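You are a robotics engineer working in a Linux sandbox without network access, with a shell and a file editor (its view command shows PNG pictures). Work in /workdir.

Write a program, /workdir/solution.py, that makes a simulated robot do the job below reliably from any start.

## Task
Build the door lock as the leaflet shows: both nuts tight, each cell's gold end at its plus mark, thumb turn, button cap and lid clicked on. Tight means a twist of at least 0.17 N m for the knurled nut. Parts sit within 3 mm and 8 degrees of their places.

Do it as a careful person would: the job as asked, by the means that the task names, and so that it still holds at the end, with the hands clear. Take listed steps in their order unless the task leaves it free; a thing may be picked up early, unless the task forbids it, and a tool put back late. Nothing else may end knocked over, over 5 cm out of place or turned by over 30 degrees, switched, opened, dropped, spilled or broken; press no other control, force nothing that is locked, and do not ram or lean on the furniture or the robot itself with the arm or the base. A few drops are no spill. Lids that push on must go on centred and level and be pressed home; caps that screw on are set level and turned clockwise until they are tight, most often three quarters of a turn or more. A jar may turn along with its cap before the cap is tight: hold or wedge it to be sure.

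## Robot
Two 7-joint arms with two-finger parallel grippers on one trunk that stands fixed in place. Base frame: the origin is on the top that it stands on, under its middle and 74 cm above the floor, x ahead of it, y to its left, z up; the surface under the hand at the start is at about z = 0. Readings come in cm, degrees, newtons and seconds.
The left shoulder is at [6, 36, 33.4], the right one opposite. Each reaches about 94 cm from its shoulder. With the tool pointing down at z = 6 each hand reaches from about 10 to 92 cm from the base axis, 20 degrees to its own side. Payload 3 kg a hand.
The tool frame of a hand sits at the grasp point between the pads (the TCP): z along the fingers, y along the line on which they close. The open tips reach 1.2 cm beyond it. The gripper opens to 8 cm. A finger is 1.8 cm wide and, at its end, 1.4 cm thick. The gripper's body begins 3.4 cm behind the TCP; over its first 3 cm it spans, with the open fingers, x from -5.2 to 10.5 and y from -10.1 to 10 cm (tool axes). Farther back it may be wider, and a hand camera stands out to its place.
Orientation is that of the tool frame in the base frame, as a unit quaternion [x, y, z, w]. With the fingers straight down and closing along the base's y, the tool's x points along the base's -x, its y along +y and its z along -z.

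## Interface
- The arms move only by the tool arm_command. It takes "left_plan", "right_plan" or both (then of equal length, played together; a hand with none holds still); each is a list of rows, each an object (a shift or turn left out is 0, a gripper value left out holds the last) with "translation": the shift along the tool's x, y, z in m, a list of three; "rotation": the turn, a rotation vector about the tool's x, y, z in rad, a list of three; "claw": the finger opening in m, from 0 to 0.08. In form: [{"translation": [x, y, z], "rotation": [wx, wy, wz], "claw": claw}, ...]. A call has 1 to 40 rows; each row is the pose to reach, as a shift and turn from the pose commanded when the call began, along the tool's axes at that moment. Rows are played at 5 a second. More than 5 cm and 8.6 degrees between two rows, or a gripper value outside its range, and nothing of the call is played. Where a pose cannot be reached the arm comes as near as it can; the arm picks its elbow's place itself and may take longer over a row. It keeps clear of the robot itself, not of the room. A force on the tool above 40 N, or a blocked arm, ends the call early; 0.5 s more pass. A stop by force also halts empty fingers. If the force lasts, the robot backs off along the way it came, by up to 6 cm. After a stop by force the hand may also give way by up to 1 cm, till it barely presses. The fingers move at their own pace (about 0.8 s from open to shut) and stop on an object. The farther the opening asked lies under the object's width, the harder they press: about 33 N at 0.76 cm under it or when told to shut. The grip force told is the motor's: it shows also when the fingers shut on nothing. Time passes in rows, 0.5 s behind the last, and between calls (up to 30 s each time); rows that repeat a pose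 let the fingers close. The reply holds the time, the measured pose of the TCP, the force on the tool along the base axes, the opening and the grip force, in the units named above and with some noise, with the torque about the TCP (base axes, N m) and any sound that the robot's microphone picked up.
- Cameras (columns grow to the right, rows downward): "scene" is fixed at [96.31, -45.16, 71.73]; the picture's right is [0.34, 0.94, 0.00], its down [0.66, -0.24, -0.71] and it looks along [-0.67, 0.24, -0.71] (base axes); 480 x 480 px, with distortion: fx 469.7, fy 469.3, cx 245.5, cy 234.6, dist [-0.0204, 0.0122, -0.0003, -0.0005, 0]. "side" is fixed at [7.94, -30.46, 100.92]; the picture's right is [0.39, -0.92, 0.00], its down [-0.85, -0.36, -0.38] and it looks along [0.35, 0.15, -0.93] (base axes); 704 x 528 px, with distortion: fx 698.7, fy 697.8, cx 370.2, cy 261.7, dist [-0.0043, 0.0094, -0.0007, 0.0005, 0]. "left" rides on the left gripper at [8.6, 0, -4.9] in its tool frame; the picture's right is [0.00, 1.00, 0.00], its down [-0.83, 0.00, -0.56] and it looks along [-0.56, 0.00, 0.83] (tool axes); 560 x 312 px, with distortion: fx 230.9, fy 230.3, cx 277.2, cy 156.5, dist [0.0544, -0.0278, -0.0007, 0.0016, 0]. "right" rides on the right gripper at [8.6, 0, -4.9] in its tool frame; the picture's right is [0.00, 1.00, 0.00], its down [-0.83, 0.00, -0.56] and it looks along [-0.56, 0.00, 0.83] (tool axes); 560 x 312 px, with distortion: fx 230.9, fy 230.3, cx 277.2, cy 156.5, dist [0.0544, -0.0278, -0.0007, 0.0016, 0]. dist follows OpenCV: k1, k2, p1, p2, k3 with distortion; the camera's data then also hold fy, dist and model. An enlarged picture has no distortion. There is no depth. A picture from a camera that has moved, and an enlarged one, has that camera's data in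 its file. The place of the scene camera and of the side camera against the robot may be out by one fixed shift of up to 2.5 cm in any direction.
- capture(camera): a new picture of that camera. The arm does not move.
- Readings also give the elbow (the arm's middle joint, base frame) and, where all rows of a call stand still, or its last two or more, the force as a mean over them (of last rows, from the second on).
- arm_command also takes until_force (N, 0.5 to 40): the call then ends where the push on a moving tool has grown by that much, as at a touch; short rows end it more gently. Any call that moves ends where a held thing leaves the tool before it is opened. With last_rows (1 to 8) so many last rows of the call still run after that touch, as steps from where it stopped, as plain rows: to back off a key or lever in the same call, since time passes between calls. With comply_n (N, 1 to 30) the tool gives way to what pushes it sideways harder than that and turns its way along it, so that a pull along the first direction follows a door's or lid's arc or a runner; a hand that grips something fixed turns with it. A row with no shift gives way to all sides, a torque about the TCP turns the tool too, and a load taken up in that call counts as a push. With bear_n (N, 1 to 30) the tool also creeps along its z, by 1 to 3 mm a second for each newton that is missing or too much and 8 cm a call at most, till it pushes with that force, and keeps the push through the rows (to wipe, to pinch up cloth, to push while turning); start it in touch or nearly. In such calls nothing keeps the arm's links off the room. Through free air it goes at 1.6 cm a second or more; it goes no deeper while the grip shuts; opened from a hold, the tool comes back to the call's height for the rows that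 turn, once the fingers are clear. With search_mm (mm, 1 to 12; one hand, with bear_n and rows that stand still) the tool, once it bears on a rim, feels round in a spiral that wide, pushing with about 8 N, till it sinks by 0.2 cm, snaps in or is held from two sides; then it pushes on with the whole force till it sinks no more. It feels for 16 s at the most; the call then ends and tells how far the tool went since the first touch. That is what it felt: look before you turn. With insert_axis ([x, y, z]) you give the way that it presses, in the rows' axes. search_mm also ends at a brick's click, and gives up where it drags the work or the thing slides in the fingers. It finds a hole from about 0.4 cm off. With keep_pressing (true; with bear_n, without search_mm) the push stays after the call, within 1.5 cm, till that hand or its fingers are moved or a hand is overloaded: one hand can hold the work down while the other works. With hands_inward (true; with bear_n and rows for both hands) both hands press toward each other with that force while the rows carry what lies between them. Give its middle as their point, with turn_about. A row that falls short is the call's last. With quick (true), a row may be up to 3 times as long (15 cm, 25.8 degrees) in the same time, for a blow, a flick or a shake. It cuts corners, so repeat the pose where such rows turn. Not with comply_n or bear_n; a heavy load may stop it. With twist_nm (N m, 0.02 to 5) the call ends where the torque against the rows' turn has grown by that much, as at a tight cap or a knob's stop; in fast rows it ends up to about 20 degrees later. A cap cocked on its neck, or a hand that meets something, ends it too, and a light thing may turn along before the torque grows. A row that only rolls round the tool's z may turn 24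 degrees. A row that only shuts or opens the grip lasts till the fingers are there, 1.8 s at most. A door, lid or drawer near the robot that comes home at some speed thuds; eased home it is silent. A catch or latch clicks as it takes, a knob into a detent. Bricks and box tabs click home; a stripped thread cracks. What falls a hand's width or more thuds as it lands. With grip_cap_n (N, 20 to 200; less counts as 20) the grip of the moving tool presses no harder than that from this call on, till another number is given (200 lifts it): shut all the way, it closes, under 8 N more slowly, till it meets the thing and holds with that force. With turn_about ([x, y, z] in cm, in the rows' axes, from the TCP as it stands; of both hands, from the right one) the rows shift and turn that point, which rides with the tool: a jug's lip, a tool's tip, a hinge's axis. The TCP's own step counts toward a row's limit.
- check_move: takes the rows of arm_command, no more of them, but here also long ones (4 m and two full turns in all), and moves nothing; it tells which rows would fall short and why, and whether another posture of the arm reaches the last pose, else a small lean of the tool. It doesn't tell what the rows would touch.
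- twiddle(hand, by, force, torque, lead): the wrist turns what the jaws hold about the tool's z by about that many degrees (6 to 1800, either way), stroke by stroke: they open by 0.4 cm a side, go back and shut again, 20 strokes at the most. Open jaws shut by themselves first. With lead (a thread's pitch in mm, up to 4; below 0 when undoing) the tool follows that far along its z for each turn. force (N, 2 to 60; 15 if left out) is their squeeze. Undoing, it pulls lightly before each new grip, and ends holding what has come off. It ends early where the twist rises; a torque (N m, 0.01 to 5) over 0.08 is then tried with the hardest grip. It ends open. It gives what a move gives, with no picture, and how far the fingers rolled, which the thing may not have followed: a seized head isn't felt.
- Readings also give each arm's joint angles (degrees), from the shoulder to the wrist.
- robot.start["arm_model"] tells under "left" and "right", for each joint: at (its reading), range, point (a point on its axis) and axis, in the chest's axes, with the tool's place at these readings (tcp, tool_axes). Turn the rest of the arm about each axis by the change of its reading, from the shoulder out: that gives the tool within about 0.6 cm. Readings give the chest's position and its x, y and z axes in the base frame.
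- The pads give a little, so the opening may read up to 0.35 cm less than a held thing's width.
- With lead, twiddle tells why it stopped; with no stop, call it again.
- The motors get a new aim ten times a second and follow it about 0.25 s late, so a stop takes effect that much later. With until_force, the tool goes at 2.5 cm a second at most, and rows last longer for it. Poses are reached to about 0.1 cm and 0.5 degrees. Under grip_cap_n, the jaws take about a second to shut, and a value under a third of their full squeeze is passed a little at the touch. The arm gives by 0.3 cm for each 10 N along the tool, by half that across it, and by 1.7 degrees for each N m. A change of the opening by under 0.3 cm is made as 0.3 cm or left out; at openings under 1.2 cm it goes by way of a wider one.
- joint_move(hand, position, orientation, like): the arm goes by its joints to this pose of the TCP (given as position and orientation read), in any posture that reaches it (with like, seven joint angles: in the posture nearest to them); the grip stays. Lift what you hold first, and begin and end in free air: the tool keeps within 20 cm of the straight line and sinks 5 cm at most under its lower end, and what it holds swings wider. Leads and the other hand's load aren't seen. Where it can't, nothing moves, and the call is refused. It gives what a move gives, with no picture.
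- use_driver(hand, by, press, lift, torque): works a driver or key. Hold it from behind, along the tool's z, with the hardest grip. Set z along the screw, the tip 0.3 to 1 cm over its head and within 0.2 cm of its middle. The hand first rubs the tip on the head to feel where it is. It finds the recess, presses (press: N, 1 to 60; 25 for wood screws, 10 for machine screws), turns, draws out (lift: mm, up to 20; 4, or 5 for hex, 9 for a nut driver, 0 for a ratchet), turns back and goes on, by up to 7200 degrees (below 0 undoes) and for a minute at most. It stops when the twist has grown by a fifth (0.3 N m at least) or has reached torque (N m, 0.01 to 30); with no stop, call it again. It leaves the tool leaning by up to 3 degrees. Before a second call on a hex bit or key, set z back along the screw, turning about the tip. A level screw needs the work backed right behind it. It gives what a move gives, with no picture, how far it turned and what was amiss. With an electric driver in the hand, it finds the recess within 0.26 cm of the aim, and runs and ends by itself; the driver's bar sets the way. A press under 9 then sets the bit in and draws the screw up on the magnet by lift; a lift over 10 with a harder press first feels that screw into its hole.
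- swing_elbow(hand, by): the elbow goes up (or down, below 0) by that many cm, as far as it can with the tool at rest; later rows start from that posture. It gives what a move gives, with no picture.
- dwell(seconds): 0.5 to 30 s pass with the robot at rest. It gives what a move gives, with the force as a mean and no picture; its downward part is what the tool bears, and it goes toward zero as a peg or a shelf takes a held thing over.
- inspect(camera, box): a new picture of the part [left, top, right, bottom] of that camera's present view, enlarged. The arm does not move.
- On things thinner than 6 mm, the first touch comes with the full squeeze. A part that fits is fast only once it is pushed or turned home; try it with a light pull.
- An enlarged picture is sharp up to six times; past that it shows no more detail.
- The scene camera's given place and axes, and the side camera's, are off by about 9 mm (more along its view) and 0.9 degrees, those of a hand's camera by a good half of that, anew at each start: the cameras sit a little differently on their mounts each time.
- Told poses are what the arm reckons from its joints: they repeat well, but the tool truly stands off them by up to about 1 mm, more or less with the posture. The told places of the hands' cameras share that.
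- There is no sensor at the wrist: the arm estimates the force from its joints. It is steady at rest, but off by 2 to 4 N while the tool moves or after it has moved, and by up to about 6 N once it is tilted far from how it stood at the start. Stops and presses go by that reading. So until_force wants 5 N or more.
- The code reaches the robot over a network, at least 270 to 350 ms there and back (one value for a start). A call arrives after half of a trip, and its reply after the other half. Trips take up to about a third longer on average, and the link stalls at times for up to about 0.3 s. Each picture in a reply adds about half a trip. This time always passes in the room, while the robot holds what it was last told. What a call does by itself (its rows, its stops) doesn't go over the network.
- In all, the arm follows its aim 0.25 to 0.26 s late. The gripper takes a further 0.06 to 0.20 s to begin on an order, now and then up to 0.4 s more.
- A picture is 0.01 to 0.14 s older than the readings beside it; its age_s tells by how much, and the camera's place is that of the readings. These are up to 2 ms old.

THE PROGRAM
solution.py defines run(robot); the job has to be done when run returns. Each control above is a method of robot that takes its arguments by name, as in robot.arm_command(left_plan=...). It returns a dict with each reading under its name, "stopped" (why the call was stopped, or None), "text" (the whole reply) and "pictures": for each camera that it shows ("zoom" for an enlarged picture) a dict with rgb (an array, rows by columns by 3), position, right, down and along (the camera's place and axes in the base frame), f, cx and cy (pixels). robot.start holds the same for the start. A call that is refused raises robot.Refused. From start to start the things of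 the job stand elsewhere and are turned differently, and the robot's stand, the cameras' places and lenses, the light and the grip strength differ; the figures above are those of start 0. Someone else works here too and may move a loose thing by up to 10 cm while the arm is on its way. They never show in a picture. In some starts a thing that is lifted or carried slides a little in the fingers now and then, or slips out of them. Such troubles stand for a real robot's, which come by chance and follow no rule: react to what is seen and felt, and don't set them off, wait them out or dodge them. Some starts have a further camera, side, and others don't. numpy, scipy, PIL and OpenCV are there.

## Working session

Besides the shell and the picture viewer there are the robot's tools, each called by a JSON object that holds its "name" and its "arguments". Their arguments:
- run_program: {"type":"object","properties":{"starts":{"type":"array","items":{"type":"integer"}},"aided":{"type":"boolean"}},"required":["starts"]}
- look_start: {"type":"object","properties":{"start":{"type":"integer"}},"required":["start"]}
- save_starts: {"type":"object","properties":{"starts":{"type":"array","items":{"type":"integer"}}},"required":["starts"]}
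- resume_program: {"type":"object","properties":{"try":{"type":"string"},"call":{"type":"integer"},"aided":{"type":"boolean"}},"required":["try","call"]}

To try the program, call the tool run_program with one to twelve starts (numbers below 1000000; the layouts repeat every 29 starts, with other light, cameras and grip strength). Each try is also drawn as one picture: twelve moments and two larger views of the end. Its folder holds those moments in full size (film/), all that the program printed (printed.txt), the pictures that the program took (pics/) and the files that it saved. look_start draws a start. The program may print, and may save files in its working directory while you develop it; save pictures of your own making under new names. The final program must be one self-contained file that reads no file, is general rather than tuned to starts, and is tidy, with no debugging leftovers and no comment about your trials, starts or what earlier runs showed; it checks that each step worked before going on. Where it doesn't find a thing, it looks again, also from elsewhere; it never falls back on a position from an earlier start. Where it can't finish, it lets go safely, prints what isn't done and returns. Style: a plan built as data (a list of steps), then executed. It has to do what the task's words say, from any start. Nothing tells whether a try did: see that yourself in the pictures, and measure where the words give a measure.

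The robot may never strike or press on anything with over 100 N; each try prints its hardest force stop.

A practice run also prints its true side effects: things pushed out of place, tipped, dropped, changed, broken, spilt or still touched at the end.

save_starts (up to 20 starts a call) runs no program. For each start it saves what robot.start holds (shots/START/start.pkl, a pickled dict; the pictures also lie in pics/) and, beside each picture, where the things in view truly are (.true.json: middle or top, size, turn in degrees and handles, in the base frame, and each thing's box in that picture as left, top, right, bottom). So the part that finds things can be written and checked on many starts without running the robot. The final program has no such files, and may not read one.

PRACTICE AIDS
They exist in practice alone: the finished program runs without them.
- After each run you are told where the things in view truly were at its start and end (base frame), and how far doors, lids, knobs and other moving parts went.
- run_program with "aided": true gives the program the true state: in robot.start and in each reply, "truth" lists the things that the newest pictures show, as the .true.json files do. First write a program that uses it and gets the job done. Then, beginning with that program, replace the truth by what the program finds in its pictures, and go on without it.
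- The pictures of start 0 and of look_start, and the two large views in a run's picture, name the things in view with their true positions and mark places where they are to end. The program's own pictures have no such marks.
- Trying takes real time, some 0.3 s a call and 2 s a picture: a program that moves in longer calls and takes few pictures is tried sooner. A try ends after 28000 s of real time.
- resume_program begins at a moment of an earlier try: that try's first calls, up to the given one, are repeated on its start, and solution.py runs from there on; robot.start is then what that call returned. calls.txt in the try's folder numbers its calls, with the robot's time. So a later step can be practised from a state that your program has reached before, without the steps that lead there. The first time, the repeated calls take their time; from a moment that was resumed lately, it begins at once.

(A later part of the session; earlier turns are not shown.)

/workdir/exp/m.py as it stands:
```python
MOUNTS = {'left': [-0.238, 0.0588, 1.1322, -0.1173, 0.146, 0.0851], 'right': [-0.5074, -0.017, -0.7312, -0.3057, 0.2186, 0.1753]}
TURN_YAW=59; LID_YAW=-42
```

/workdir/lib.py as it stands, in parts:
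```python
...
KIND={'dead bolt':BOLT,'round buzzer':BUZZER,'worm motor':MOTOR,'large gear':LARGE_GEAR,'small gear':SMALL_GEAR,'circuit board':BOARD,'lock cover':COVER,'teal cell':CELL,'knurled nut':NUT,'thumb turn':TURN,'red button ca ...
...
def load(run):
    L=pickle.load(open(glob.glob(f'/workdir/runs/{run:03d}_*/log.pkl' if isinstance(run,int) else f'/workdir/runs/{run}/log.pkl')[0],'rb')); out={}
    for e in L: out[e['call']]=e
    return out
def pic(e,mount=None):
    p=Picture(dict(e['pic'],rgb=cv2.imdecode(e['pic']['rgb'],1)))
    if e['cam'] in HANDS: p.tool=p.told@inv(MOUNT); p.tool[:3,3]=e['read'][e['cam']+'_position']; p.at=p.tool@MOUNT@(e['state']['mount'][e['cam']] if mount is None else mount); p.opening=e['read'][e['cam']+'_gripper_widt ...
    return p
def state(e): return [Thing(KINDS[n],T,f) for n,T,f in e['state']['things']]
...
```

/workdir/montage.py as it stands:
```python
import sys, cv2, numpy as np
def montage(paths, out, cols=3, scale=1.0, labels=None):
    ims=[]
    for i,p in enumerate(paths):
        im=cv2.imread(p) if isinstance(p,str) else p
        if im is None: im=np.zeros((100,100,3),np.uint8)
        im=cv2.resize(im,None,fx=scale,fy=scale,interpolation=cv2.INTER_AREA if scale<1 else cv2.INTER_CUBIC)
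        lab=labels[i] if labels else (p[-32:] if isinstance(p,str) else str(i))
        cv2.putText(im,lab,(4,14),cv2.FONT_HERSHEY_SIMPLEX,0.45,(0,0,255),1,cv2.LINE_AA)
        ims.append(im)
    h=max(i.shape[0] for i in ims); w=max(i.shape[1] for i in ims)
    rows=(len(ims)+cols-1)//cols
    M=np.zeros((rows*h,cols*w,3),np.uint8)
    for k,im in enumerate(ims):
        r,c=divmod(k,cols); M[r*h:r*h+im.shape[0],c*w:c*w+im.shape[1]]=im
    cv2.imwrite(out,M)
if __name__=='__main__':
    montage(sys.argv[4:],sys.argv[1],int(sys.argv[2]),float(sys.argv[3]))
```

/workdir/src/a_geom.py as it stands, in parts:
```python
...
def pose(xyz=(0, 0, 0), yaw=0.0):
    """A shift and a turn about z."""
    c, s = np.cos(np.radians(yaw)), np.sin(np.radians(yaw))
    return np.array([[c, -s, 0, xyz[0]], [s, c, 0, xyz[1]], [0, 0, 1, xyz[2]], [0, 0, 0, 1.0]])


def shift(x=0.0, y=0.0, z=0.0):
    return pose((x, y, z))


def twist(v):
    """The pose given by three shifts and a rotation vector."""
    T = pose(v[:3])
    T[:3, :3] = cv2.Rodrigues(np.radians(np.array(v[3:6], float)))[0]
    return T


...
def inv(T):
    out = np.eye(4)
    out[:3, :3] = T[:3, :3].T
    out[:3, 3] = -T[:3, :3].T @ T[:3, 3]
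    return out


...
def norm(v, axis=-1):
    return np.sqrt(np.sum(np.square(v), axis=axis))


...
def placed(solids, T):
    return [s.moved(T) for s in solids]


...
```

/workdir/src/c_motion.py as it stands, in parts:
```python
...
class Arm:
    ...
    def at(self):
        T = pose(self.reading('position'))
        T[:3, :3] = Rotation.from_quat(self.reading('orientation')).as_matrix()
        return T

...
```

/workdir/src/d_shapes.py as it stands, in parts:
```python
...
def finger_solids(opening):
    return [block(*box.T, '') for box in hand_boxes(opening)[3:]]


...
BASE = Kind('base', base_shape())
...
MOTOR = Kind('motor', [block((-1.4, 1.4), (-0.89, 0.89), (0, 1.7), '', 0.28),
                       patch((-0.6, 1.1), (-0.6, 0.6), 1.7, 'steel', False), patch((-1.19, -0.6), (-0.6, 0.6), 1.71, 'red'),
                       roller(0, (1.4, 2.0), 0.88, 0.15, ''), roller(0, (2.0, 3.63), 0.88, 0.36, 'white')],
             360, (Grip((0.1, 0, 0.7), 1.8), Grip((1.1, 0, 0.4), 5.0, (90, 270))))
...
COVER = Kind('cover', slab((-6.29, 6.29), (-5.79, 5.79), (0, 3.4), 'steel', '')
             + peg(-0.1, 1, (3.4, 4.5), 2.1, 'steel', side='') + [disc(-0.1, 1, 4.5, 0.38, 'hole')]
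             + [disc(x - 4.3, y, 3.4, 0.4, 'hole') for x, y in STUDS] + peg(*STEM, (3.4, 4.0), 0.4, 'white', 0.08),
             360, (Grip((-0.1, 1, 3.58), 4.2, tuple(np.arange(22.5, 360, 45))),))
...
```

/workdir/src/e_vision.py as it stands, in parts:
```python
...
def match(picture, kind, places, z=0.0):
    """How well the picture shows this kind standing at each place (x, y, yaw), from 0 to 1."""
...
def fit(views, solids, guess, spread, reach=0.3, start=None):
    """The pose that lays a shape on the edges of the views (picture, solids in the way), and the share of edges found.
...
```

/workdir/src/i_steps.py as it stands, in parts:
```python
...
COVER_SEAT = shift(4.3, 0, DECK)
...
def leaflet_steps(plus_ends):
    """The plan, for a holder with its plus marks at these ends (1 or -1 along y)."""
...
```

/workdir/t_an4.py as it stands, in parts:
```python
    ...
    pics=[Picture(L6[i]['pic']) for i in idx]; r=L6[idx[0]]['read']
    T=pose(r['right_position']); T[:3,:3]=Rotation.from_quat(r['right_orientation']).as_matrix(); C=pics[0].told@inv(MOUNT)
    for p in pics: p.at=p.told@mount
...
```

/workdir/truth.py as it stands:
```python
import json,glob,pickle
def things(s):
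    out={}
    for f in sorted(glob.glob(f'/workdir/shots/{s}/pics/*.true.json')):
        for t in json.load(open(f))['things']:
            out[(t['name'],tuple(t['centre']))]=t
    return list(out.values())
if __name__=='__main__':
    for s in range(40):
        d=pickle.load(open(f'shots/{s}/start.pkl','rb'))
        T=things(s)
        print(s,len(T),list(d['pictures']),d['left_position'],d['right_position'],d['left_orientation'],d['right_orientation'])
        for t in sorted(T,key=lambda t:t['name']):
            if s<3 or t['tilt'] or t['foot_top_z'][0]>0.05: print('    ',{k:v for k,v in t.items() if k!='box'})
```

```bash
cd /workdir && grep -v '^     ' runs/011_start16/printed.txt | cut -c1-520; grep -E '^     (knurled|thumb|red|lock)' runs/011_start16/printed.txt
```

```text
0: == cover left 9.89 595.30
4: measure cover [15.96 -6.67 -0.07] 39.99 0.76
6: measure cover [15.93 -6.67 -0.10] 39.92 0.82
7: at grasp [-0.01 -0.02 0.02 0.02 0.00 -0.14]
8: grip 3.57 4.20 [37.50]
9: in hand [0.01 -0.00 -0.04 -0.12 -0.10 0.02] 0.85 [0.00 0.00 -0.04 -0.08 -0.05 0.02] 0.85 3.57
14: in hand [0.01 -0.01 -0.05 -0.15 -0.03 -0.00] 0.86 [0.01 -0.00 -0.04 -0.08 -0.01 0.01] 0.86 3.57
15: host [0.00 -0.01 -0.02 -0.00 0.00 0.00] 0.71
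17: over seat [-0.01 -0.03 0.02 -0.31 -0.06 0.22] [-0.20 -2.40 -0.70]
18: nudged [-0.01 -0.05 5.23] [-0.01 -0.05 -0.02] [0.80 -1.50 -0.90]
19: down True [-0.00 -0.01 1.84] [1.50 -0.30 -2.00] stops so far: 2, the hardest at 40 N | stopped in row 25 (left hand): the force on the tool passed its limit at 40 N (the readings are from after the stop); the commanded pose is now the measured one
20: searched [-0.13 -0.02 -0.06] [1.40 2.90 -1.90] the left tool went since the first touch: [-0.12, -0.03, 0.02] | stops so far: 3, the hardest at 59 N | stopped in row 3 (left hand): the force on the tool passed its limit at 59 N (the readings are from after the stop); the commanded pose is now the measured one
23: seated [0.01 0.04 -0.16 0.01 0.02 0.12] 0.55 [0.04 -0.13 0.11 0.11 0.08 0.27] 0.85
23: == nut right 3.76 642.60
36: measure nut [32.47 5.90 0.04] 29.35 0.88
38: measure nut [32.48 5.93 -0.03] 28.09 0.87
39: at grasp [0.05 0.03 -0.04 0.11 0.03 -0.15]
40: grip 1.97 2.40 [38.10]
41: in hand [0.16 -0.01 -0.07 -0.02 0.75 0.34] 0.93 [0.08 -0.00 -0.01 -0.00 -0.01 0.09] 0.93 1.97
45: in hand [0.17 -0.01 -0.08 -0.01 0.91 0.47] 1.00 [0.05 -0.01 0.00 0.01 0.09 0.23] 1.00 1.97
46: host [-0.11 -0.01 0.01 0.04 -0.01 0.04] 0.75
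46:   by cover [-0.01 0.09 -0.04 0.00 -0.01 -0.01] 0.76
47: over seat [-0.00 -0.04 0.00 -0.19 0.17 0.27] [-1.20 -2.30 0.20]
48: nudged [-0.01 0.03 0.44] [-0.01 0.03 -0.01] [-1.00 -1.20 0.20]
49: down True [-0.07 0.01 -0.04] [0.00 -1.30 1.70] stops so far: 3, the hardest at 59 N | stopped in row 4 (right hand): the force on the tool changed by as much as was asked; the commanded pose now lies on the row's line, as far along as the tool got
49: before [51.80 47.60 10.40 87.10 -10.20 46.30 -159.40]
50: twiddle [-0.14 -0.08 -0.28] [-0.50 -1.20 -0.10] [59.80 47.10 0.70 87.40 0.10 45.80 15.70] 3.16 stops so far: 3, the hardest at 59 N | fingers rolled: 720.0 | strokes: 5
51: before [59.80 47.10 0.70 87.40 0.10 45.80 15.70]
52: twiddle [-0.15 -0.11 -0.56] [-0.30 -0.40 0.00] [52.60 48.00 9.30 86.90 -8.20 46.30 20.70] 3.16 stops so far: 3, the hardest at 59 N | fingers rolled: 720.0 | strokes: 6
53: before [52.60 48.00 9.30 86.90 -8.20 46.30 20.70]
54: twiddle [-0.17 -0.06 -0.80] [-0.30 -1.10 -0.10] [43.80 50.20 20.20 86.30 -19.80 47.70 -20.70] 3.16 stops so far: 3, the hardest at 59 N | fingers rolled: 695.0 | strokes: 7 | stopped: the twist at the wrist rose to the torque asked for
58: seated [0.05 0.08 0.01 0.05 0.00 0.06] 0.68 [0.06 0.05 0.04 0.32 -0.07 -0.70] 0.88
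58: == nut right 3.87 848.70
62: measure nut [23.76 7.59 0.03] -1.21 0.89
64: measure nut [23.80 7.57 -0.09] -2.11 0.85
65: at grasp [0.02 -0.03 -0.02 -0.12 0.01 0.07]
66: grip 2.03 2.40 [38.40]
67: in hand [0.20 -0.01 -0.13 0.06 0.29 0.24] 0.98 [0.03 -0.00 -0.02 0.00 -0.16 -0.07] 0.93 2.03
72: in hand [0.19 -0.01 -0.13 0.03 0.28 0.35] 1.00 [0.03 -0.01 -0.02 -0.01 -0.18 -0.04] 0.98 2.03
73: host [-0.12 0.02 0.03 0.01 0.00 0.04] 0.59
73:   by cover [-0.02 0.16 -0.09 0.02 -0.01 -0.17] 0.56
74: over seat [-0.05 -0.04 -0.04 -0.06 -0.15 0.16] [0.20 -0.60 0.50]
75: nudged [0.00 -0.03 0.43] [0.00 -0.03 -0.02] [0.60 -1.00 0.20]
76: down False [0.03 0.04 0.18] [-0.40 -2.80 5.70] stops so far: 3, the hardest at 59 N
76: before [58.80 31.70 0.70 115.30 -0.30 32.90 -165.70]
77: twiddle [-0.21 -0.06 -0.35] [-1.00 -1.00 0.10] [61.00 32.10 -1.30 115.80 1.30 31.70 14.10] 3.16 stops so far: 3, the hardest at 59 N | fingers rolled: 720.0 | strokes: 5
78: before [61.00 32.10 -1.30 115.80 1.30 31.70 14.10]
79: twiddle [-0.25 -0.08 -0.49] [-0.40 -1.10 -0.20] [56.50 32.20 3.10 116.00 -3.70 31.30 18.10] 3.16 stops so far: 3, the hardest at 59 N | fingers rolled: 720.0 | strokes: 6
80: before [56.50 32.20 3.10 116.00 -3.70 31.30 18.10]
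81: twiddle [-0.24 -0.09 -0.75] [-0.10 0.20 -0.80] [49.40 33.00 10.10 115.70 -11.30 31.60 24.30] 3.16 stops so far: 3, the hardest at 59 N | fingers rolled: 720.0 | strokes: 6
85: seated [-0.18 0.09 -0.19 -0.01 0.03 -0.03] 0.67 [0.23 -0.11 0.10 0.20 0.99 0.02] 0.87
85: == button cap right 6.54 1024.60
90: measure button cap [44.00 2.58 -0.01] -28.53 0.85
92: measure button cap [44.04 2.57 -0.12] -26.25 0.90
93: at grasp [0.05 0.03 -0.07 0.11 -0.03 0.10]
94: grip 1.77 1.90 [38.40]
95: in hand [0.09 -0.00 -0.08 -0.04 0.08 -0.14] 0.97 [0.02 0.00 -0.03 -0.00 -0.08 0.01] 0.97 1.77
100: in hand [0.09 -0.01 -0.08 0.03 0.09 -0.18] 0.98 [0.02 -0.00 -0.03 -0.00 -0.08 -0.06] 0.98 1.77
101: host [0.01 0.18 -0.10 0.01 -0.01 -0.38] 0.93
102: over seat [-0.03 -0.03 -0.03 -0.02 -0.26 0.01] [-1.00 -0.80 0.90]
103: nudged [-0.03 0.01 0.76] [-0.03 0.01 -0.04] [-0.80 -0.80 0.60]
104: down False [-0.03 0.04 0.13] [-1.70 -3.70 4.10] stops so far: 3, the hardest at 59 N
108: touch [0.04 0.04 0.53] [0.10 -1.80 1.40] stops so far: 3, the hardest at 59 N | stopped in row 7 (right hand): the force on the tool changed by as much as was asked; the commanded pose now lies on the row's line, as far along as the tool got
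109: pressed [0.02 -0.01 0.41] [-5.80 -16.20 30.00] heard: snap | stops so far: 3, the hardest at 59 N
111: seated [0.00 0.17 -0.08 0.04 -0.03 -0.56] 0.98 [-0.05 -0.02 0.10 0.05 0.12 0.28] 0.96
111: == relay thumb turn right 9.51 1065.90
117: measure thumb turn [40.53 -3.52 -0.00] -121.11 0.91
119: measure thumb turn [40.56 -3.53 -0.12] -121.18 0.85
120: at grasp [0.05 -0.02 0.04 0.11 -0.03 -0.22]
121: grip 3.33 3.40 [38.40]
122: in hand [0.03 -0.00 -0.01 -0.28 0.13 0.18] 0.95 [0.03 0.00 -0.01 -0.02 0.01 0.60] 0.95 3.33
126: in hand [0.09 -0.00 -0.05 -0.01 -1.25 0.29] 0.98 [0.03 -0.00 -0.02 -0.01 0.01 0.34] 0.98 3.33
129: == thumb turn right 5.77 1097.10
133: measure thumb turn [40.27 -0.23 0.02] 90.70 0.97
135: measure thumb turn [40.23 -0.21 -0.04] 90.45 0.90
136: at grasp [-0.02 -0.02 0.04 -0.07 0.08 -0.20]
137: grip 0.84 0.90 [37.90]
138: in hand [0.03 0.00 -0.02 0.47 0.42 0.37] 0.96 [0.02 -0.00 0.00 0.03 0.02 0.45] 1.00 0.84
142: in hand [0.01 0.00 0.23 0.30 0.26 0.24] 0.99 [0.21 -0.01 0.01 -0.02 -0.02 -0.21] 0.85 0.81
143: host [-0.04 0.00 -0.03 0.03 -0.00 -0.03] 0.87
143:   by cover [-0.02 0.18 -0.10 0.02 0.04 -0.40] 0.76
144: over seat [0.01 0.01 0.05 -0.04 0.11 0.09] [1.00 -0.80 0.40]
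145: nudged [0.02 -0.01 0.72] [0.02 -0.01 -0.03] [0.70 -0.70 1.00]
146: down True [0.05 0.06 0.34] [-0.50 -1.30 1.00] stops so far: 3, the hardest at 59 N | stopped in row 6 (right hand): the force on the tool changed by as much as was asked; the commanded pose now lies on the row's line, as far along as the tool got
147: searched [0.03 0.03 0.35] [-0.80 -2.00 1.10] the right tool went since the first touch: [-0.02, -0.04, 0.03] | stops so far: 3, the hardest at 59 N | stopped in row 3 (right hand): it sank and bears again, or is held from two sides; the commanded pose is now the measured one
151: touch [-0.00 0.02 0.27] [-0.20 -2.60 0.60] stops so far: 3, the hardest at 59 N | stopped in row 7 (right hand): the force on the tool changed by as much as was asked; the commanded pose now lies on the row's line, as far along as the tool got
152: pressed [-0.03 0.01 0.12] [-6.70 -15.20 29.20] heard: snap | stops so far: 3, the hardest at 59 N
154: seated [-0.02 0.09 0.00 0.03 -0.00 -0.06] 0.51 [0.01 -0.11 -0.02 -0.20 -0.25 -0.50] 0.98
154: == lid right 4.19 1137.40
160: measure lid [50.73 9.38 0.01] -42.18 0.93
162: measure lid [50.77 9.42 -0.02] -42.40 0.65
163: at grasp [0.01 -0.03 0.05 -0.00 -0.00 -0.20]
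164: grip 1.10 1.20 [38.10]
165: in hand [0.01 -0.00 0.05 0.27 0.55 0.27] 0.93 [0.03 -0.00 0.02 0.06 -0.00 0.11] 0.87 1.10
170: in hand [0.04 -0.01 0.03 0.03 -0.55 0.13] 0.96 [0.04 -0.01 0.02 0.04 -0.15 0.07] 0.95 1.10
171: host [-0.05 0.02 -0.02 0.02 -0.01 -0.01] 0.74
171:   by cover [-0.00 0.25 -0.11 0.02 -0.03 -0.13] 0.91
173: over seat [0.00 -0.01 -0.01 0.02 0.26 -0.14] [0.30 -1.40 1.20]
174: nudged [0.03 -0.02 3.48] [0.03 -0.02 -0.07] [0.50 -1.10 0.50]
175: down False [0.03 0.06 0.12] [-0.70 -0.40 4.50] stops so far: 3, the hardest at 59 N
179: touch [0.02 0.01 0.45] [0.20 -1.00 0.90] stops so far: 3, the hardest at 59 N | stopped in row 8 (right hand): the force on the tool changed by as much as was asked; the commanded pose now lies on the row's line, as far along as the tool got
180: pressed [-0.01 0.00 0.33] [-9.50 -17.60 29.50] heard: snap | stops so far: 3, the hardest at 59 N
182: seated [0.03 0.01 -0.04 0.02 -0.03 0.05] 0.67 [-0.10 -0.03 0.04 -0.19 -0.68 -0.20] 0.73
     lock cover [4.43 0.04 3.9 ] 0 {'tilt': 0, 'foot_top_z': [1.6, 6.1]}
     lock cover [4.36 0.12 3.9 ] 0 {'tilt': 0, 'foot_top_z': [1.6, 6.1]}
     knurled nut [-0.66  0.48  5.7 ] -157 {'tilt': 0, 'foot_top_z': [5.0, 6.4]}
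     lock cover [4.36 0.12 3.9 ] 0 {'tilt': 0, 'foot_top_z': [1.6, 6.1]}
     knurled nut [9.39 3.99 5.7 ] -69 {'tilt': 0, 'foot_top_z': [5.0, 6.4]}
     knurled nut [-0.66  0.48  5.7 ] -157 {'tilt': 0, 'foot_top_z': [5.0, 6.4]}
     lock cover [4.36 0.12 3.9 ] 0 {'tilt': 0, 'foot_top_z': [1.6, 6.1]}
     knurled nut [9.39 3.99 5.7 ] -69 {'tilt': 0, 'foot_top_z': [5.0, 6.4]}
     knurled nut [-0.66  0.48  5.7 ] -157 {'tilt': 0, 'foot_top_z': [5.0, 6.4]}
     red button cap [ 0.88 -3.48  5.6 ] 39 {'tilt': 0, 'foot_top_z': [5.0, 6.2]}
     lock cover [4.36 0.12 3.9 ] 0 {'tilt': 0, 'foot_top_z': [1.6, 6.1]}
     knurled nut [9.39 3.99 5.7 ] -69 {'tilt': 0, 'foot_top_z': [5.0, 6.4]}
     knurled nut [-0.66  0.48  5.7 ] -157 {'tilt': 0, 'foot_top_z': [5.0, 6.4]}
     thumb turn [4.22 0.96 7.3 ] 0 {'tilt': 0, 'foot_top_z': [6.2, 8.4]}
     red button cap [ 0.88 -3.48  5.6 ] 39 {'tilt': 0, 'foot_top_z': [5.0, 6.2]}
     lock cover [4.36 0.12 3.9 ] 0 {'tilt': 0, 'foot_top_z': [1.6, 6.1]}
     knurled nut [9.39 3.99 5.7 ] -69 {'tilt': 0, 'foot_top_z': [5.0, 6.4]}
     knurled nut [-0.66  0.48  5.7 ] -157 {'tilt': 0, 'foot_top_z': [5.0, 6.4]}
     thumb turn [4.22 0.96 7.3 ] 0 {'tilt': 0, 'foot_top_z': [6.2, 8.4]}
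     red button cap [ 0.88 -3.48  5.6 ] 39 {'tilt': 0, 'foot_top_z': [5.0, 6.2]}
```

View /workdir/runs/011_start16/film.png

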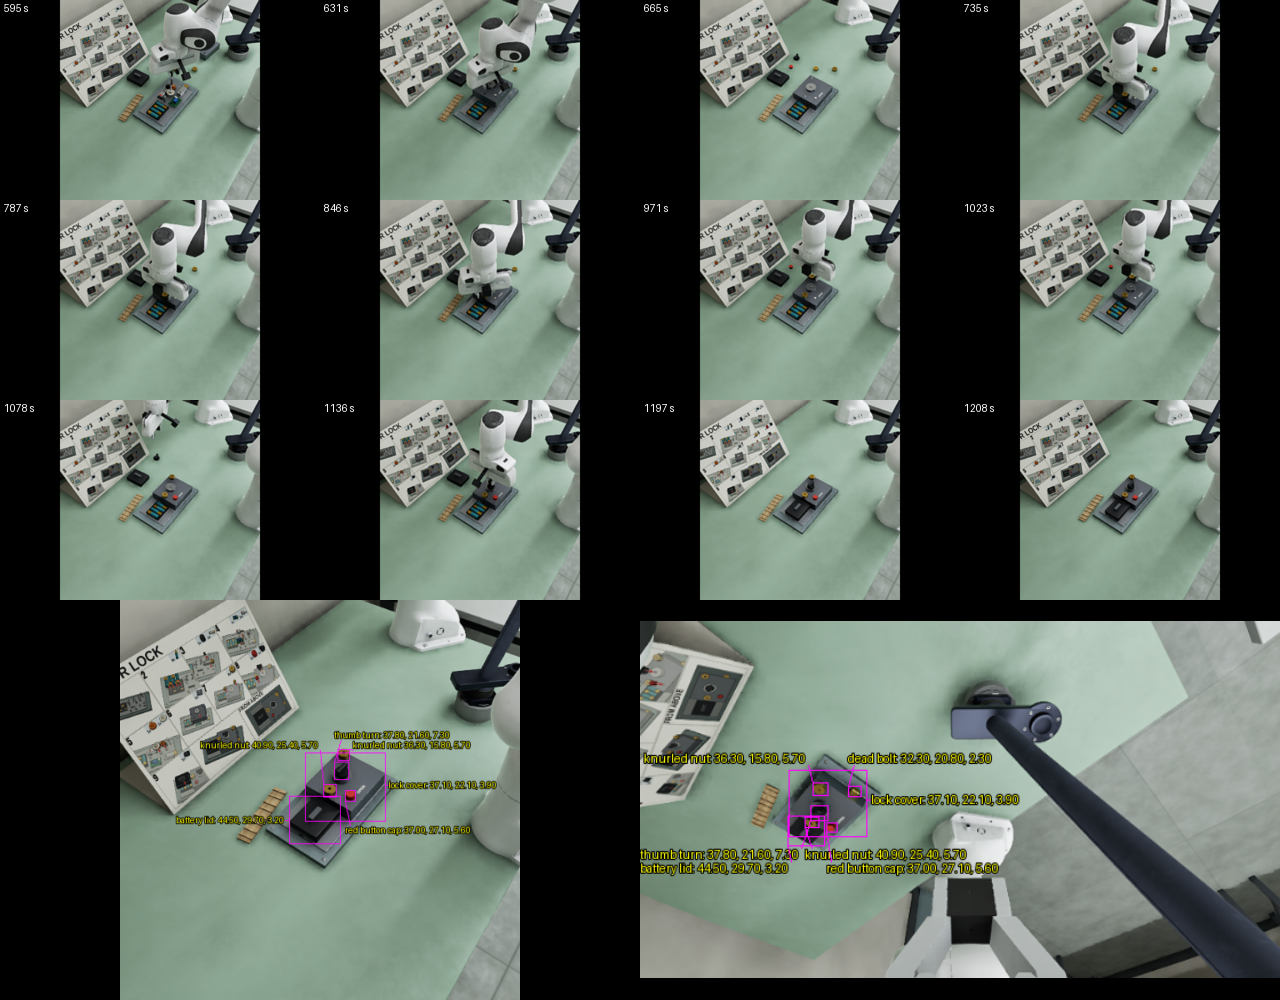

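```bash
cd /workdir && cat > t_align.py <<'E'
from lib import *
exec(open('exp/m.py').read())
L9,L11=load(9),load(11); TB=pose((40.055,25.235,0),-135); S=leaflet_steps((1,-1,1,-1))
NAME={v:k for k,v in KIND.items()}
# (log, far, near, hover, step, grasp call reading)
cases=[(L9,42,44,50,0),(L9,90,92,99,1),(L9,127,129,136,2),(L9,166,168,175,3),(L9,190,192,198,4),(L9,208,210,216,5),(L9,235,237,244,6),(L9,254,256,262,7),(L9,272,274,280,8),(L9,290,292,298,9),
(L11,4,6,15,10),(L11,36,38,46,11),(L11,62,64,73,12),(L11,90,92,101,13),(L11,133,135,143,14),(L11,160,162,171,15)]
def tr(e,kind,near):
    c=[t for t in e['read']['truth'] if t['name']==NAME[kind]]
    t=min(c,key=lambda t:norm(np.array(t['centre'])-near)); T=pose(t['centre'],t['yaw'])@shift(z=-t['size'][2]/2)
    return T@shift(-1.12) if kind is MOTOR else T
def P(e,d=None): 
    m=twist(MOUNTS[e['cam']]); return pic(e,m)
def view(p,things,th): return p,[s for u in things if u is not th and norm(u.xy-th.xy)<20 for s in u.solids]+placed(finger_solids(p.opening),p.tool)
if __name__=='__main__':
  for L,a,b,c,k in cases:
    st=S[k]; pa,pb,pc=P(L[a]),P(L[b]),P(L[c]); things=state(L[b]); th=min([t for t in things if t.kind is st.kind],key=lambda t:norm(t.xy-pb.tool[:2,3]))
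    true=tr(L[b],st.kind,pb.tool[:3,3]); R=pb.tool[:3,:3].T; out=f'{st.kind.name:11s}{L[b]["cam"][0]} '
    for views,sz in(([pa],.001),([pb],.001),([pb],.3),([pa,pb],.3)):
        T,f=fit([view(p,things,th) for p in views],st.kind.solids,th.at@shift(z=-th.at[2,3]+round(true[2,3]*2)/2),(.6,.6,sz,.05,.05,6),.3)
        out+=' | '+' '.join(f'{v:5.2f}' for v in R@(T-true)[:3,3])
    things=state(L[c]); host=things[0]
    for t in things:
        if t.kind is COVER and t.fitted: t.at=TB@COVER_SEAT@shift(0,.07)
        elif t.fitted and t.kind is not BASE: t.at=TB@inv(host.at)@t.at
    R=pc.tool[:3,:3].T
    for sz in(.001,.3):
        T,f=fit([view(pc,things,host)],BASE.solids,TB,(.2,.2,sz,.05,.05,.2),.3)
        out+=' || '+' '.join(f'{v:5.2f}' for v in R@((T-TB)@st.seat)[:3,3])+f' {f:.2f}'
    print(out)
E
echo "            far z fixed | near z fixed | near z free | both z free || base z fixed || base z free   (errors vs truth in tool frame)"; python t_align.py
```

```text
            far z fixed | near z fixed | near z free | both z free || base z fixed || base z free   (errors vs truth in tool frame)
cell       l  |  0.13 -0.02  0.00 |  0.13 -0.11  0.00 |  0.06 -0.12  0.08 |  0.09 -0.11  0.05 ||  0.07 -0.01  0.00 0.69 ||  0.01 -0.05  0.10 0.80
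cell       r  | -0.00  0.02  0.00 |  0.11  0.01  0.00 |  0.08  0.02  0.04 |  0.04  0.02  0.07 || -0.03  0.01 -0.00 0.82 || -0.03  0.01 -0.01 0.81
cell       r  |  0.05 -0.06  0.00 |  0.18 -0.06  0.00 |  0.15 -0.05  0.03 |  0.13 -0.05  0.05 ||  0.12 -0.04 -0.00 0.59 ||  0.13 -0.04 -0.01 0.59
cell       r  |  0.05 -0.04 -0.00 |  0.14 -0.03 -0.00 |  0.04 -0.01  0.10 |  0.01 -0.01  0.12 || -0.03  0.01  0.00 0.77 || -0.06  0.02  0.03 0.73
buzzer     r  |  0.03  0.04  0.05 |  0.11  0.02  0.05 |  0.00  0.03  0.18 | -0.00  0.03  0.18 ||  0.08  0.04  0.00 0.77 ||  0.01  0.06  0.07 0.88
bolt       r  |  0.12 -0.05  0.05 | -0.01 -0.03  0.05 | -0.03 -0.02  0.08 | -0.04 -0.02  0.09 ||  0.15 -0.03  0.00 0.82 ||  0.13 -0.02  0.03 0.82
board      l  |  0.06 -0.01  0.00 |  0.11 -0.04  0.00 |  0.04 -0.03  0.10 |  0.04 -0.03  0.09 ||  0.06 -0.03 -0.00 0.68 ||  0.04 -0.05  0.03 0.70
motor      l  |  0.04  0.02  0.05 |  0.19 -0.02  0.05 |  0.08 -0.00  0.17 |  0.06 -0.00  0.18 ||  0.18  0.04  0.00 0.66 ||  0.14  0.04  0.08 0.79
large gear l  |  0.13  0.00 -0.00 |  0.21  0.01 -0.00 |  0.12  0.02  0.08 |  0.12  0.02  0.08 ||  0.13  0.01  0.00 0.50 ||  0.05  0.06  0.09 0.66
small gear l  |  0.10  0.07  0.00 |  0.18  0.06  0.00 |  0.10  0.06  0.07 |  0.07  0.06  0.09 ||  0.16  0.02  0.00 0.68 ||  0.08  0.04  0.08 0.81
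cover      l  |  0.12 -0.06  0.05 |  0.07 -0.04  0.05 |  0.08  0.01  0.15 |  0.07 -0.01  0.15 ||  0.02  0.05  0.00 0.72 ||  0.01  0.04  0.06 0.74
nut        r  |  0.01  0.02 -0.00 |  0.04  0.04 -0.00 |  0.07  0.04 -0.03 |  0.00  0.04  0.03 ||  0.16 -0.02  0.00 0.76 ||  0.16 -0.02 -0.01 0.75
nut        r  |  0.03 -0.01 -0.00 |  0.11 -0.05 -0.00 |  0.13 -0.05 -0.02 | -0.01 -0.03  0.10 ||  0.13  0.05  0.00 0.59 ||  0.18  0.03 -0.03 0.61
button cap r  |  0.05  0.07 -0.00 |  0.13  0.09 -0.00 |  0.05  0.09  0.08 | -0.00  0.08  0.12 ||  0.11 -0.06 -0.00 0.69 ||  0.10 -0.06  0.01 0.70
thumb turn r  |  0.02 -0.07  0.00 |  0.04 -0.03  0.00 |  0.01 -0.02  0.04 |  0.01 -0.03  0.04 ||  0.10 -0.01 -0.00 0.89 ||  0.09 -0.00  0.03 0.89
lid        r  |  0.10  0.01 -0.00 |  0.13  0.08 -0.00 |  0.11  0.08  0.02 |  0.10  0.07  0.02 ||  0.11  0.00  0.00 0.74 ||  0.11  0.00  0.02 0.75
```

```bash
cd /workdir && cat > t_align2.py <<'E'
from t_align import *
import re
def printed(run):
    out={}
    for l in open(glob.glob(f'runs/{run:03d}_*/printed.txt')[0]):
        m=re.match(r'(\d+): measure .*\[(.*)\] (\S+)',l)
        if m: out[int(m[1])]=pose(list(map(float,m[2].split())),float(m[3]))
    return out
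old={id(L9):printed(9),id(L11):printed(11)}; rows=[]
for L,a,b,c,k in cases:
    st=S[k]; pa,pb,pc=P(L[a]),P(L[b]),P(L[c]); things=state(L[b]); th=min([t for t in things if t.kind is st.kind],key=lambda t:norm(t.xy-pb.tool[:2,3])); idx=things.index(th)
    R=pb.tool[:3,:3].T; O=old[id(L)][b]; ds=[]
    for views,sz in(([pb],.001),([pb],.05),([pa,pb],.08)):
        T,f=fit([view(p,things,th) for p in views],st.kind.solids,th.at@shift(z=-th.at[2,3]),(.6,.6,sz,.05,.05,6),.3); ds.append(R@(T-O)[:3,3]*[1,0,1])
    things=state(L[c]); host=things[0]; H=things[idx]; told=pose(L[c]['read'][L[c]['cam']+'_position']); told[:3,:3]=Rotation.from_quat(L[c]['read'][L[c]['cam']+'_orientation']).as_matrix()
    held=inv(told)@H.at
    for t in things:
        if t.kind is COVER and t.fitted: t.at=TB@COVER_SEAT@shift(0,.07)
        elif t.fitted and t.kind is not BASE: t.at=TB@inv(host.at)@t.at
    R=pc.tool[:3,:3].T; true=R@(tr(L[c],st.kind,pc.tool[:3,3])-TB@st.seat)[:3,3]; out=f'{st.kind.name:11s}{L[b]["cam"][0]} '; row=[]
    Bs=[fit([view(pc,things,host)],BASE.solids,TB,(.2,.2,sz,.05,.05,.2),.3)[0] for sz in(.001,.05,.15)]
    for d,T in zip(ds,Bs):
        e=R@(pc.tool@shift(*d)@held-T@st.seat)[:3,3]-true; row.append(e); out+=' | '+' '.join(f'{v:5.2f}' for v in e)
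    ph=P(L[c-1]) if L is L11 else pc; h=shift(*ds[0])@held
    for sp in((.3,.1,.001,.1,.1,1),(.5,.1,.5,.1,.1,1)):
        seen,f=fit([(ph,placed(finger_solids(ph.opening),ph.tool))],placed(st.kind.solids,h),ph.tool,sp,.5)
        e=R@(seen@h-Bs[0 if sp[2]<.1 else 2]@st.seat)[:3,3]-true; row.append(e); out+=' || '+' '.join(f'{v:5.2f}' for v in e)
    print(out); rows.append(row)
rows=np.array(rows)[[0,1,2,3,4,5,7,8,9,10,11,12,13,15]]; print('mean',rows.mean(0).round(2).tolist()); print('sd',rows.std(0).round(2).tolist())
E
echo "   z fixed | z .05 | both views || in-hand z fixed || in-hand free"; python t_align2.py
```

```text
   z fixed | z .05 | both views || in-hand z fixed || in-hand free
cell       l  | -0.05  0.02  0.07 | -0.02  0.06  0.02 | -0.01  0.06  0.01 ||  0.11  0.05  0.07 ||  0.03  0.05  0.08
cell       r  |  0.13  0.04 -0.07 |  0.12  0.04 -0.05 |  0.07  0.04 -0.00 ||  0.16 -0.03 -0.07 ||  0.06 -0.01  0.01
cell       r  |  0.07  0.04 -0.03 |  0.04  0.04 -0.00 |  0.03  0.03  0.01 ||  0.09  0.01 -0.03 ||  0.05  0.02  0.00
cell       r  |  0.12  0.05 -0.06 |  0.07  0.04 -0.03 |  0.03  0.04  0.02 ||  0.15 -0.02 -0.06 ||  0.26 -0.06 -0.16
buzzer     r  |  0.19 -0.11  0.09 |  0.20 -0.14  0.10 |  0.17 -0.14  0.13 ||  0.01 -0.01  0.09 || -0.01 -0.03  0.09
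bolt       r  | -0.37 -0.03  0.01 | -0.37 -0.03  0.01 | -0.38 -0.03  0.02 || -0.03 -0.03  0.01 || -0.02 -0.04 -0.02
board      l  |  0.05 -0.03 -0.22 |  0.00 -0.02 -0.17 | -0.01 -0.01 -0.16 ||  0.31 -0.03 -0.22 ||  0.02 -0.01  0.09
motor      l  |  0.21 -0.03  0.07 |  0.16 -0.03  0.08 |  0.14 -0.03  0.10 ||  0.04 -0.06  0.07 || -0.02 -0.06  0.06
large gear l  | -0.07  0.14  0.07 | -0.06  0.09  0.06 | -0.06  0.09  0.06 ||  0.11  0.03  0.07 || -0.03  0.02  0.11
small gear l  |  0.04  0.07 -0.03 |  0.05  0.05 -0.05 |  0.02  0.05 -0.02 ||  0.14 -0.04 -0.03 ||  0.04 -0.05 -0.01
cover      l  | -0.01 -0.07  0.01 |  0.00 -0.07  0.11 |  0.00 -0.06  0.08 || -0.02 -0.13  0.01 ||  0.00 -0.06  0.08
nut        r  | -0.05 -0.02  0.01 | -0.03 -0.02  0.00 | -0.09 -0.02  0.05 ||  0.02 -0.03  0.01 || -0.00 -0.03  0.04
nut        r  |  0.04 -0.06  0.01 |  0.05 -0.06 -0.01 | -0.11 -0.05  0.12 ||  0.06 -0.07  0.01 ||  0.07 -0.07  0.00
button cap r  |  0.04 -0.03 -0.00 | -0.01 -0.03  0.04 | -0.08 -0.03  0.10 ||  0.06 -0.04 -0.00 ||  0.01 -0.04  0.03
thumb turn r  |  0.02 -0.08 -0.18 | -0.00 -0.08 -0.18 | -0.01 -0.08 -0.18 ||  0.25 -0.09 -0.18 ||  0.00 -0.09  0.06
lid        r  |  0.02 -0.02  0.06 | -0.00 -0.02  0.06 | -0.02 -0.02  0.06 ||  0.05 -0.02  0.06 ||  0.01 -0.04  0.10
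mean [[0.02, -0.0, 0.01], [0.02, -0.01, 0.02], [-0.02, -0.01, 0.05], [0.07, -0.03, 0.01], [0.03, -0.03, 0.03]]
sd [[0.14, 0.06, 0.05], [0.13, 0.06, 0.05], [0.13, 0.06, 0.05], [0.06, 0.04, 0.05], [0.07, 0.03, 0.07]]
```

```bash
cd /workdir && cat > solution.py <<'E'
import time,os
def run(robot):
    t0=time.time(); print('begin',time.strftime('%H:%M:%S'),os.getcwd(),os.cpu_count())
    robot.dwell(seconds=20); print('dwell 20',time.time()-t0); t0=time.time()
    robot.arm_command(left_plan=[{'translation':[0,0,-0.001*k]} for k in range(1,41)]); print('40 rows',time.time()-t0); t0=time.time()
    robot.capture(camera='left'); print('capture',time.time()-t0); t0=time.time()
    robot.inspect(camera='left',box=[100,100,240,178]); print('inspect',time.time()-t0); t0=time.time()
    r=robot.inspect(camera='scene',box=[100,100,240,240]); print('inspect scene',time.time()-t0,r['pictures']['zoom']['rgb'].shape); t0=time.time()
    print(r['text'])
    print('end',time.strftime('%H:%M:%S'))
E
```

```text
(no output)
```

{"name": "run_program", "arguments": {"starts": [1,6,16,0]}}

```text
start 1: the program ran to its end; ended at 31 s after 5 calls; force stops 0; side effects: none; picture: runs/012_start1/film.png
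truly, at the start (base frame, cm): dead bolt middle [31.1, -42.2, 0.7], turned -89.0 degrees; round buzzer middle [39.6, -33.0, 0.7], turned 2.0 degrees; worm motor middle [27.3, 12.5, 0.9], turned 42.0 degrees; large gear middle [20.4, 3.7, 0.8], turned 124.0 degrees; small gear middle [39.6, -9.5, 0.8], turned 177.0 degrees; circuit board middle [38.7, 2.7, 0.8], turned 80.0 degrees; lock cover middle [54.1, -60.4, 2.3], turned 11.0 degrees; teal cell middle [28.4, -3.9, 0.7], turned 77.0 degrees; teal cell middle [37.2, -4.5, 0.7], turned -136.0 degrees; teal cell middle [51.6, -13.3, 0.7], turned 99.0 degrees; teal cell middle [44.5, -17.8, 1.2], turned -90.0 degrees; knurled nut middle [33.0, -50.2, 0.7], turned 138.0 degrees; knurled nut middle [26.9, -62.4, 0.7], turned 78.0 degrees; thumb turn middle [40.0, -55.2, 1.1], turned -4.0 degrees; red button cap middle [43.9, -36.3, 0.6], turned 168.0 degrees; battery lid middle [47.0, -28.1, 1.6], turned -129.0 degrees
truly, at the end (base frame, cm): dead bolt middle [31.1, -42.2, 0.7], turned -89.0 degrees; round buzzer middle [39.6, -33.0, 0.7], turned 2.0 degrees; worm motor middle [27.3, 12.5, 0.9], turned 42.0 degrees; large gear middle [20.4, 3.7, 0.8], turned 124.0 degrees; small gear middle [39.6, -9.5, 0.8], turned 177.0 degrees; circuit board middle [38.7, 2.7, 0.8], turned 80.0 degrees; lock cover middle [54.1, -60.4, 2.3], turned 11.0 degrees; teal cell middle [28.4, -3.9, 0.7], turned 77.0 degrees; teal cell middle [37.2, -4.5, 0.7], turned -136.0 degrees; teal cell middle [51.6, -13.3, 0.7], turned 99.0 degrees; teal cell middle [44.5, -17.8, 1.2], turned -90.0 degrees; knurled nut middle [33.0, -50.2, 0.7], turned 138.0 degrees; knurled nut middle [26.9, -62.4, 0.7], turned 78.0 degrees; thumb turn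 middle [40.0, -55.2, 1.1], turned -4.0 degrees; red button cap middle [43.9, -36.3, 0.6], turned 168.0 degrees; battery lid middle [47.0, -28.1, 1.6], turned -129.0 degrees
begin 22:05:06 /workdir/runs/012_start1 2
dwell 20 14.04067587852478
40 rows 7.103057622909546
capture 0.8791418075561523
inspect 0.7105772495269775
inspect scene 1.0422594547271729 (480, 480, 3)
3.42 times; it has an f, cx and cy of its own
end 22:05:30

start 6: the program ran to its end; ended at 31 s after 5 calls; force stops 0; side effects: none; picture: runs/012_start6/film.png
truly, at the start (base frame, cm): dead bolt middle [33.0, -37.6, 0.7], turned 109.0 degrees; round buzzer middle [27.4, -24.6, 0.7], turned 161.0 degrees; worm motor middle [5.8, -17.6, 0.9], turned -109.0 degrees; large gear middle [16.1, -5.9, 0.8], turned 121.0 degrees; small gear middle [20.7, 14.3, 0.8], turned -140.0 degrees; circuit board middle [10.0, -9.9, 0.8], turned -119.0 degrees; lock cover middle [58.2, -32.4, 2.3], turned -133.0 degrees; teal cell middle [22.6, 7.5, 1.2], turned -33.0 degrees; teal cell middle [37.9, 7.3, 0.7], turned 79.0 degrees; teal cell middle [52.8, -7.5, 0.7], turned -138.0 degrees; teal cell middle [36.2, -5.9, 0.7], turned 13.0 degrees; knurled nut middle [42.8, -27.1, 0.7], turned -75.0 degrees; knurled nut middle [39.3, -32.4, 0.7], turned 115.0 degrees; thumb turn middle [51.2, -18.4, 1.1], turned -3.0 degrees; red button cap middle [61.0, -16.5, 0.6], turned 24.0 degrees; battery lid middle [41.6, -1.0, 1.6], turned 129.0 degrees
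truly, at the end (base frame, cm): dead bolt middle [33.0, -37.6, 0.7], turned 109.0 degrees; round buzzer middle [27.4, -24.6, 0.7], turned 161.0 degrees; worm motor middle [5.8, -17.6, 0.9], turned -109.0 degrees; large gear middle [16.1, -5.9, 0.8], turned 121.0 degrees; small gear middle [20.7, 14.3, 0.8], turned -140.0 degrees; circuit board middle [10.0, -9.9, 0.8], turned -119.0 degrees; lock cover middle [58.2, -32.4, 2.3], turned -133.0 degrees; teal cell middle [22.6, 7.5, 1.2], turned -33.0 degrees; teal cell middle [37.9, 7.3, 0.7], turned 79.0 degrees; teal cell middle [52.8, -7.5, 0.7], turned -138.0 degrees; teal cell middle [36.2, -5.9, 0.7], turned 13.0 degrees; knurled nut middle [42.8, -27.1, 0.7], turned -75.0 degrees; knurled nut middle [39.3, -32.4, 0.7], turned 115.0 degrees; thumb turn middle [51.2, -18.4, 1.1], turned -3.0 degrees; red button cap middle [61.0, -16.5, 0.6], turned 24.0 degrees; battery lid middle [41.6, -1.0, 1.6], turned 129.0 degrees
begin 22:05:06 /workdir/runs/012_start6 2
dwell 20 16.549702644348145
40 rows 7.5624682903289795
capture 0.9250297546386719
inspect 0.7230045795440674
inspect scene 0.7858850955963135 (480, 480, 3)
3.42 times; it has an f, cx and cy of its own
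end 22:05:33

start 16: the program ran to its end; ended at 31 s after 5 calls; force stops 0; side effects: none; picture: runs/012_start16/film.png
truly, at the start (base frame, cm): dead bolt middle [22.6, 16.9, 0.7], turned 93.0 degrees; round buzzer middle [44.2, 15.8, 0.7], turned -15.0 degrees; worm motor middle [40.3, 51.1, 0.9], turned -20.0 degrees; large gear middle [65.4, 33.0, 0.8], turned -76.0 degrees; small gear middle [54.9, 35.7, 0.8], turned -67.0 degrees; circuit board middle [67.2, 48.2, 0.8], turned -146.0 degrees; lock cover middle [15.9, -6.6, 2.3], turned 40.0 degrees; teal cell middle [68.4, 24.6, 0.7], turned 173.0 degrees; teal cell middle [61.6, 17.7, 0.7], turned 13.0 degrees; teal cell middle [57.2, 15.7, 0.7], turned 37.0 degrees; teal cell middle [51.7, 20.4, 1.2], turned -126.0 degrees; knurled nut middle [23.8, 7.6, 0.7], turned -59.0 degrees; knurled nut middle [32.5, 5.9, 0.7], turned -121.0 degrees; thumb turn middle [40.6, -3.6, 1.1], turned 59.0 degrees; red button cap middle [44.0, 2.5, 0.6], turned 13.0 degrees; battery lid middle [50.8, 9.3, 1.6], turned -42.0 degrees
truly, at the end (base frame, cm): dead bolt middle [22.6, 16.9, 0.7], turned 93.0 degrees; round buzzer middle [44.2, 15.8, 0.7], turned -15.0 degrees; worm motor middle [40.3, 51.1, 0.9], turned -20.0 degrees; large gear middle [65.4, 33.0, 0.8], turned -76.0 degrees; small gear middle [54.9, 35.7, 0.8], turned -67.0 degrees; circuit board middle [67.2, 48.2, 0.8], turned -146.0 degrees; lock cover middle [15.9, -6.6, 2.3], turned 40.0 degrees; teal cell middle [68.4, 24.6, 0.7], turned 173.0 degrees; teal cell middle [61.6, 17.7, 0.7], turned 13.0 degrees; teal cell middle [57.2, 15.7, 0.7], turned 37.0 degrees; teal cell middle [51.7, 20.4, 1.2], turned -126.0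 degrees; knurled nut middle [23.8, 7.6, 0.7], turned -59.0 degrees; knurled nut middle [32.5, 5.9, 0.7], turned -121.0 degrees; thumb turn middle [40.6, -3.6, 1.1], turned 59.0 degrees; red button cap middle [44.0, 2.5, 0.6], turned 13.0 degrees; battery lid middle [50.8, 9.3, 1.6], turned -42.0 degrees
begin 22:05:06 /workdir/runs/012_start16 2
dwell 20 13.700384140014648
40 rows 6.92572283744812
capture 0.9078273773193359
inspect 0.6890063285827637
inspect scene 0.7770256996154785 (480, 480, 3)
3.42 times; it has an f, cx and cy of its own
end 22:05:29

start 0: the program ran to its end; ended at 31 s after 5 calls; force stops 0; side effects: none; picture: runs/012_start0/film.png
truly, at the start (base frame, cm): dead bolt middle [28.7, -31.3, 0.7], turned -139.0 degrees; round buzzer middle [45.9, -28.9, 0.7], turned -72.0 degrees; worm motor middle [10.7, 4.1, 0.9], turned -37.0 degrees; large gear middle [14.5, -2.9, 0.8], turned -180.0 degrees; small gear middle [14.2, 10.2, 0.8], turned 46.0 degrees; circuit board middle [12.3, -10.2, 0.8], turned -30.0 degrees; lock cover middle [49.5, -51.3, 2.3], turned -156.0 degrees; teal cell middle [32.4, 13.5, 0.7], turned -160.0 degrees; teal cell middle [38.0, 8.2, 0.7], turned -147.0 degrees; teal cell middle [45.6, 0.3, 0.7], turned 60.0 degrees; teal cell middle [36.4, -1.3, 1.2], turned -53.0 degrees; knurled nut middle [51.1, -37.2, 0.7], turned 109.0 degrees; knurled nut middle [65.9, -31.8, 0.7], turned 31.0 degrees; thumb turn middle [49.8, -24.8, 1.1], turned 134.0 degrees; red button cap middle [52.4, -29.4, 0.6], turned 50.0 degrees; battery lid middle [43.4, -10.4, 1.6], turned -41.0 degrees
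truly, at the end (base frame, cm): dead bolt middle [28.7, -31.3, 0.7], turned -139.0 degrees; round buzzer middle [45.9, -28.9, 0.7], turned -72.0 degrees; worm motor middle [10.7, 4.1, 0.9], turned -37.0 degrees; large gear middle [14.5, -2.9, 0.8], turned -180.0 degrees; small gear middle [14.2, 10.2, 0.8], turned 46.0 degrees; circuit board middle [12.3, -10.2, 0.8], turned -30.0 degrees; lock cover middle [49.5, -51.3, 2.3], turned -156.0 degrees; teal cell middle [32.4, 13.5, 0.7], turned -160.0 degrees; teal cell middle [38.0, 8.2, 0.7], turned -147.0 degrees; teal cell middle [45.6, 0.3, 0.7], turned 60.0 degrees; teal cell middle [36.4, -1.3, 1.2], turned -53.0 degrees; knurled nut middle [51.1, -37.2, 0.7], turned 109.0 degrees; knurled nut middle [65.9, -31.8, 0.7], turned 31.0 degrees; thumb turn middle [49.8, -24.8, 1.1], turned 134.0 degrees; red button cap middle [52.4, -29.4, 0.6], turned 50.0 degrees; battery lid middle [43.4, -10.4, 1.6], turned -41.0 degrees
begin 22:05:06 /workdir/runs/012_start0 2
dwell 20 16.07112169265747
40 rows 7.5435075759887695
capture 0.9139049053192139
inspect 0.6849920749664307
inspect scene 0.7639191150665283 (480, 480, 3)
3.42 times; it has an f, cx and cy of its own
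end 22:05:32
```

```bash
cd /workdir; grep -E 'begin|end|dwell|rows|capt|insp' runs/01[2-5]*/printed.txt | cut -c1-200
```

```text
runs/012_start0/printed.txt:begin 22:05:06 /workdir/runs/012_start0 2
runs/012_start0/printed.txt:dwell 20 16.07112169265747
runs/012_start0/printed.txt:40 rows 7.5435075759887695
runs/012_start0/printed.txt:capture 0.9139049053192139
runs/012_start0/printed.txt:inspect 0.6849920749664307
runs/012_start0/printed.txt:inspect scene 0.7639191150665283 (480, 480, 3)
runs/012_start0/printed.txt:end 22:05:32
runs/012_start1/printed.txt:begin 22:05:06 /workdir/runs/012_start1 2
runs/012_start1/printed.txt:dwell 20 14.04067587852478
runs/012_start1/printed.txt:40 rows 7.103057622909546
runs/012_start1/printed.txt:capture 0.8791418075561523
runs/012_start1/printed.txt:inspect 0.7105772495269775
runs/012_start1/printed.txt:inspect scene 1.0422594547271729 (480, 480, 3)
runs/012_start1/printed.txt:end 22:05:30
runs/012_start16/printed.txt:begin 22:05:06 /workdir/runs/012_start16 2
runs/012_start16/printed.txt:dwell 20 13.700384140014648
runs/012_start16/printed.txt:40 rows 6.92572283744812
runs/012_start16/printed.txt:capture 0.9078273773193359
runs/012_start16/printed.txt:inspect 0.6890063285827637
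runs/012_start16/printed.txt:inspect scene 0.7770256996154785 (480, 480, 3)
runs/012_start16/printed.txt:end 22:05:29
runs/012_start6/printed.txt:begin 22:05:06 /workdir/runs/012_start6 2
runs/012_start6/printed.txt:dwell 20 16.549702644348145
runs/012_start6/printed.txt:40 rows 7.5624682903289795
runs/012_start6/printed.txt:capture 0.9250297546386719
runs/012_start6/printed.txt:inspect 0.7230045795440674
runs/012_start6/printed.txt:inspect scene 0.7858850955963135 (480, 480, 3)
runs/012_start6/printed.txt:end 22:05:33
```

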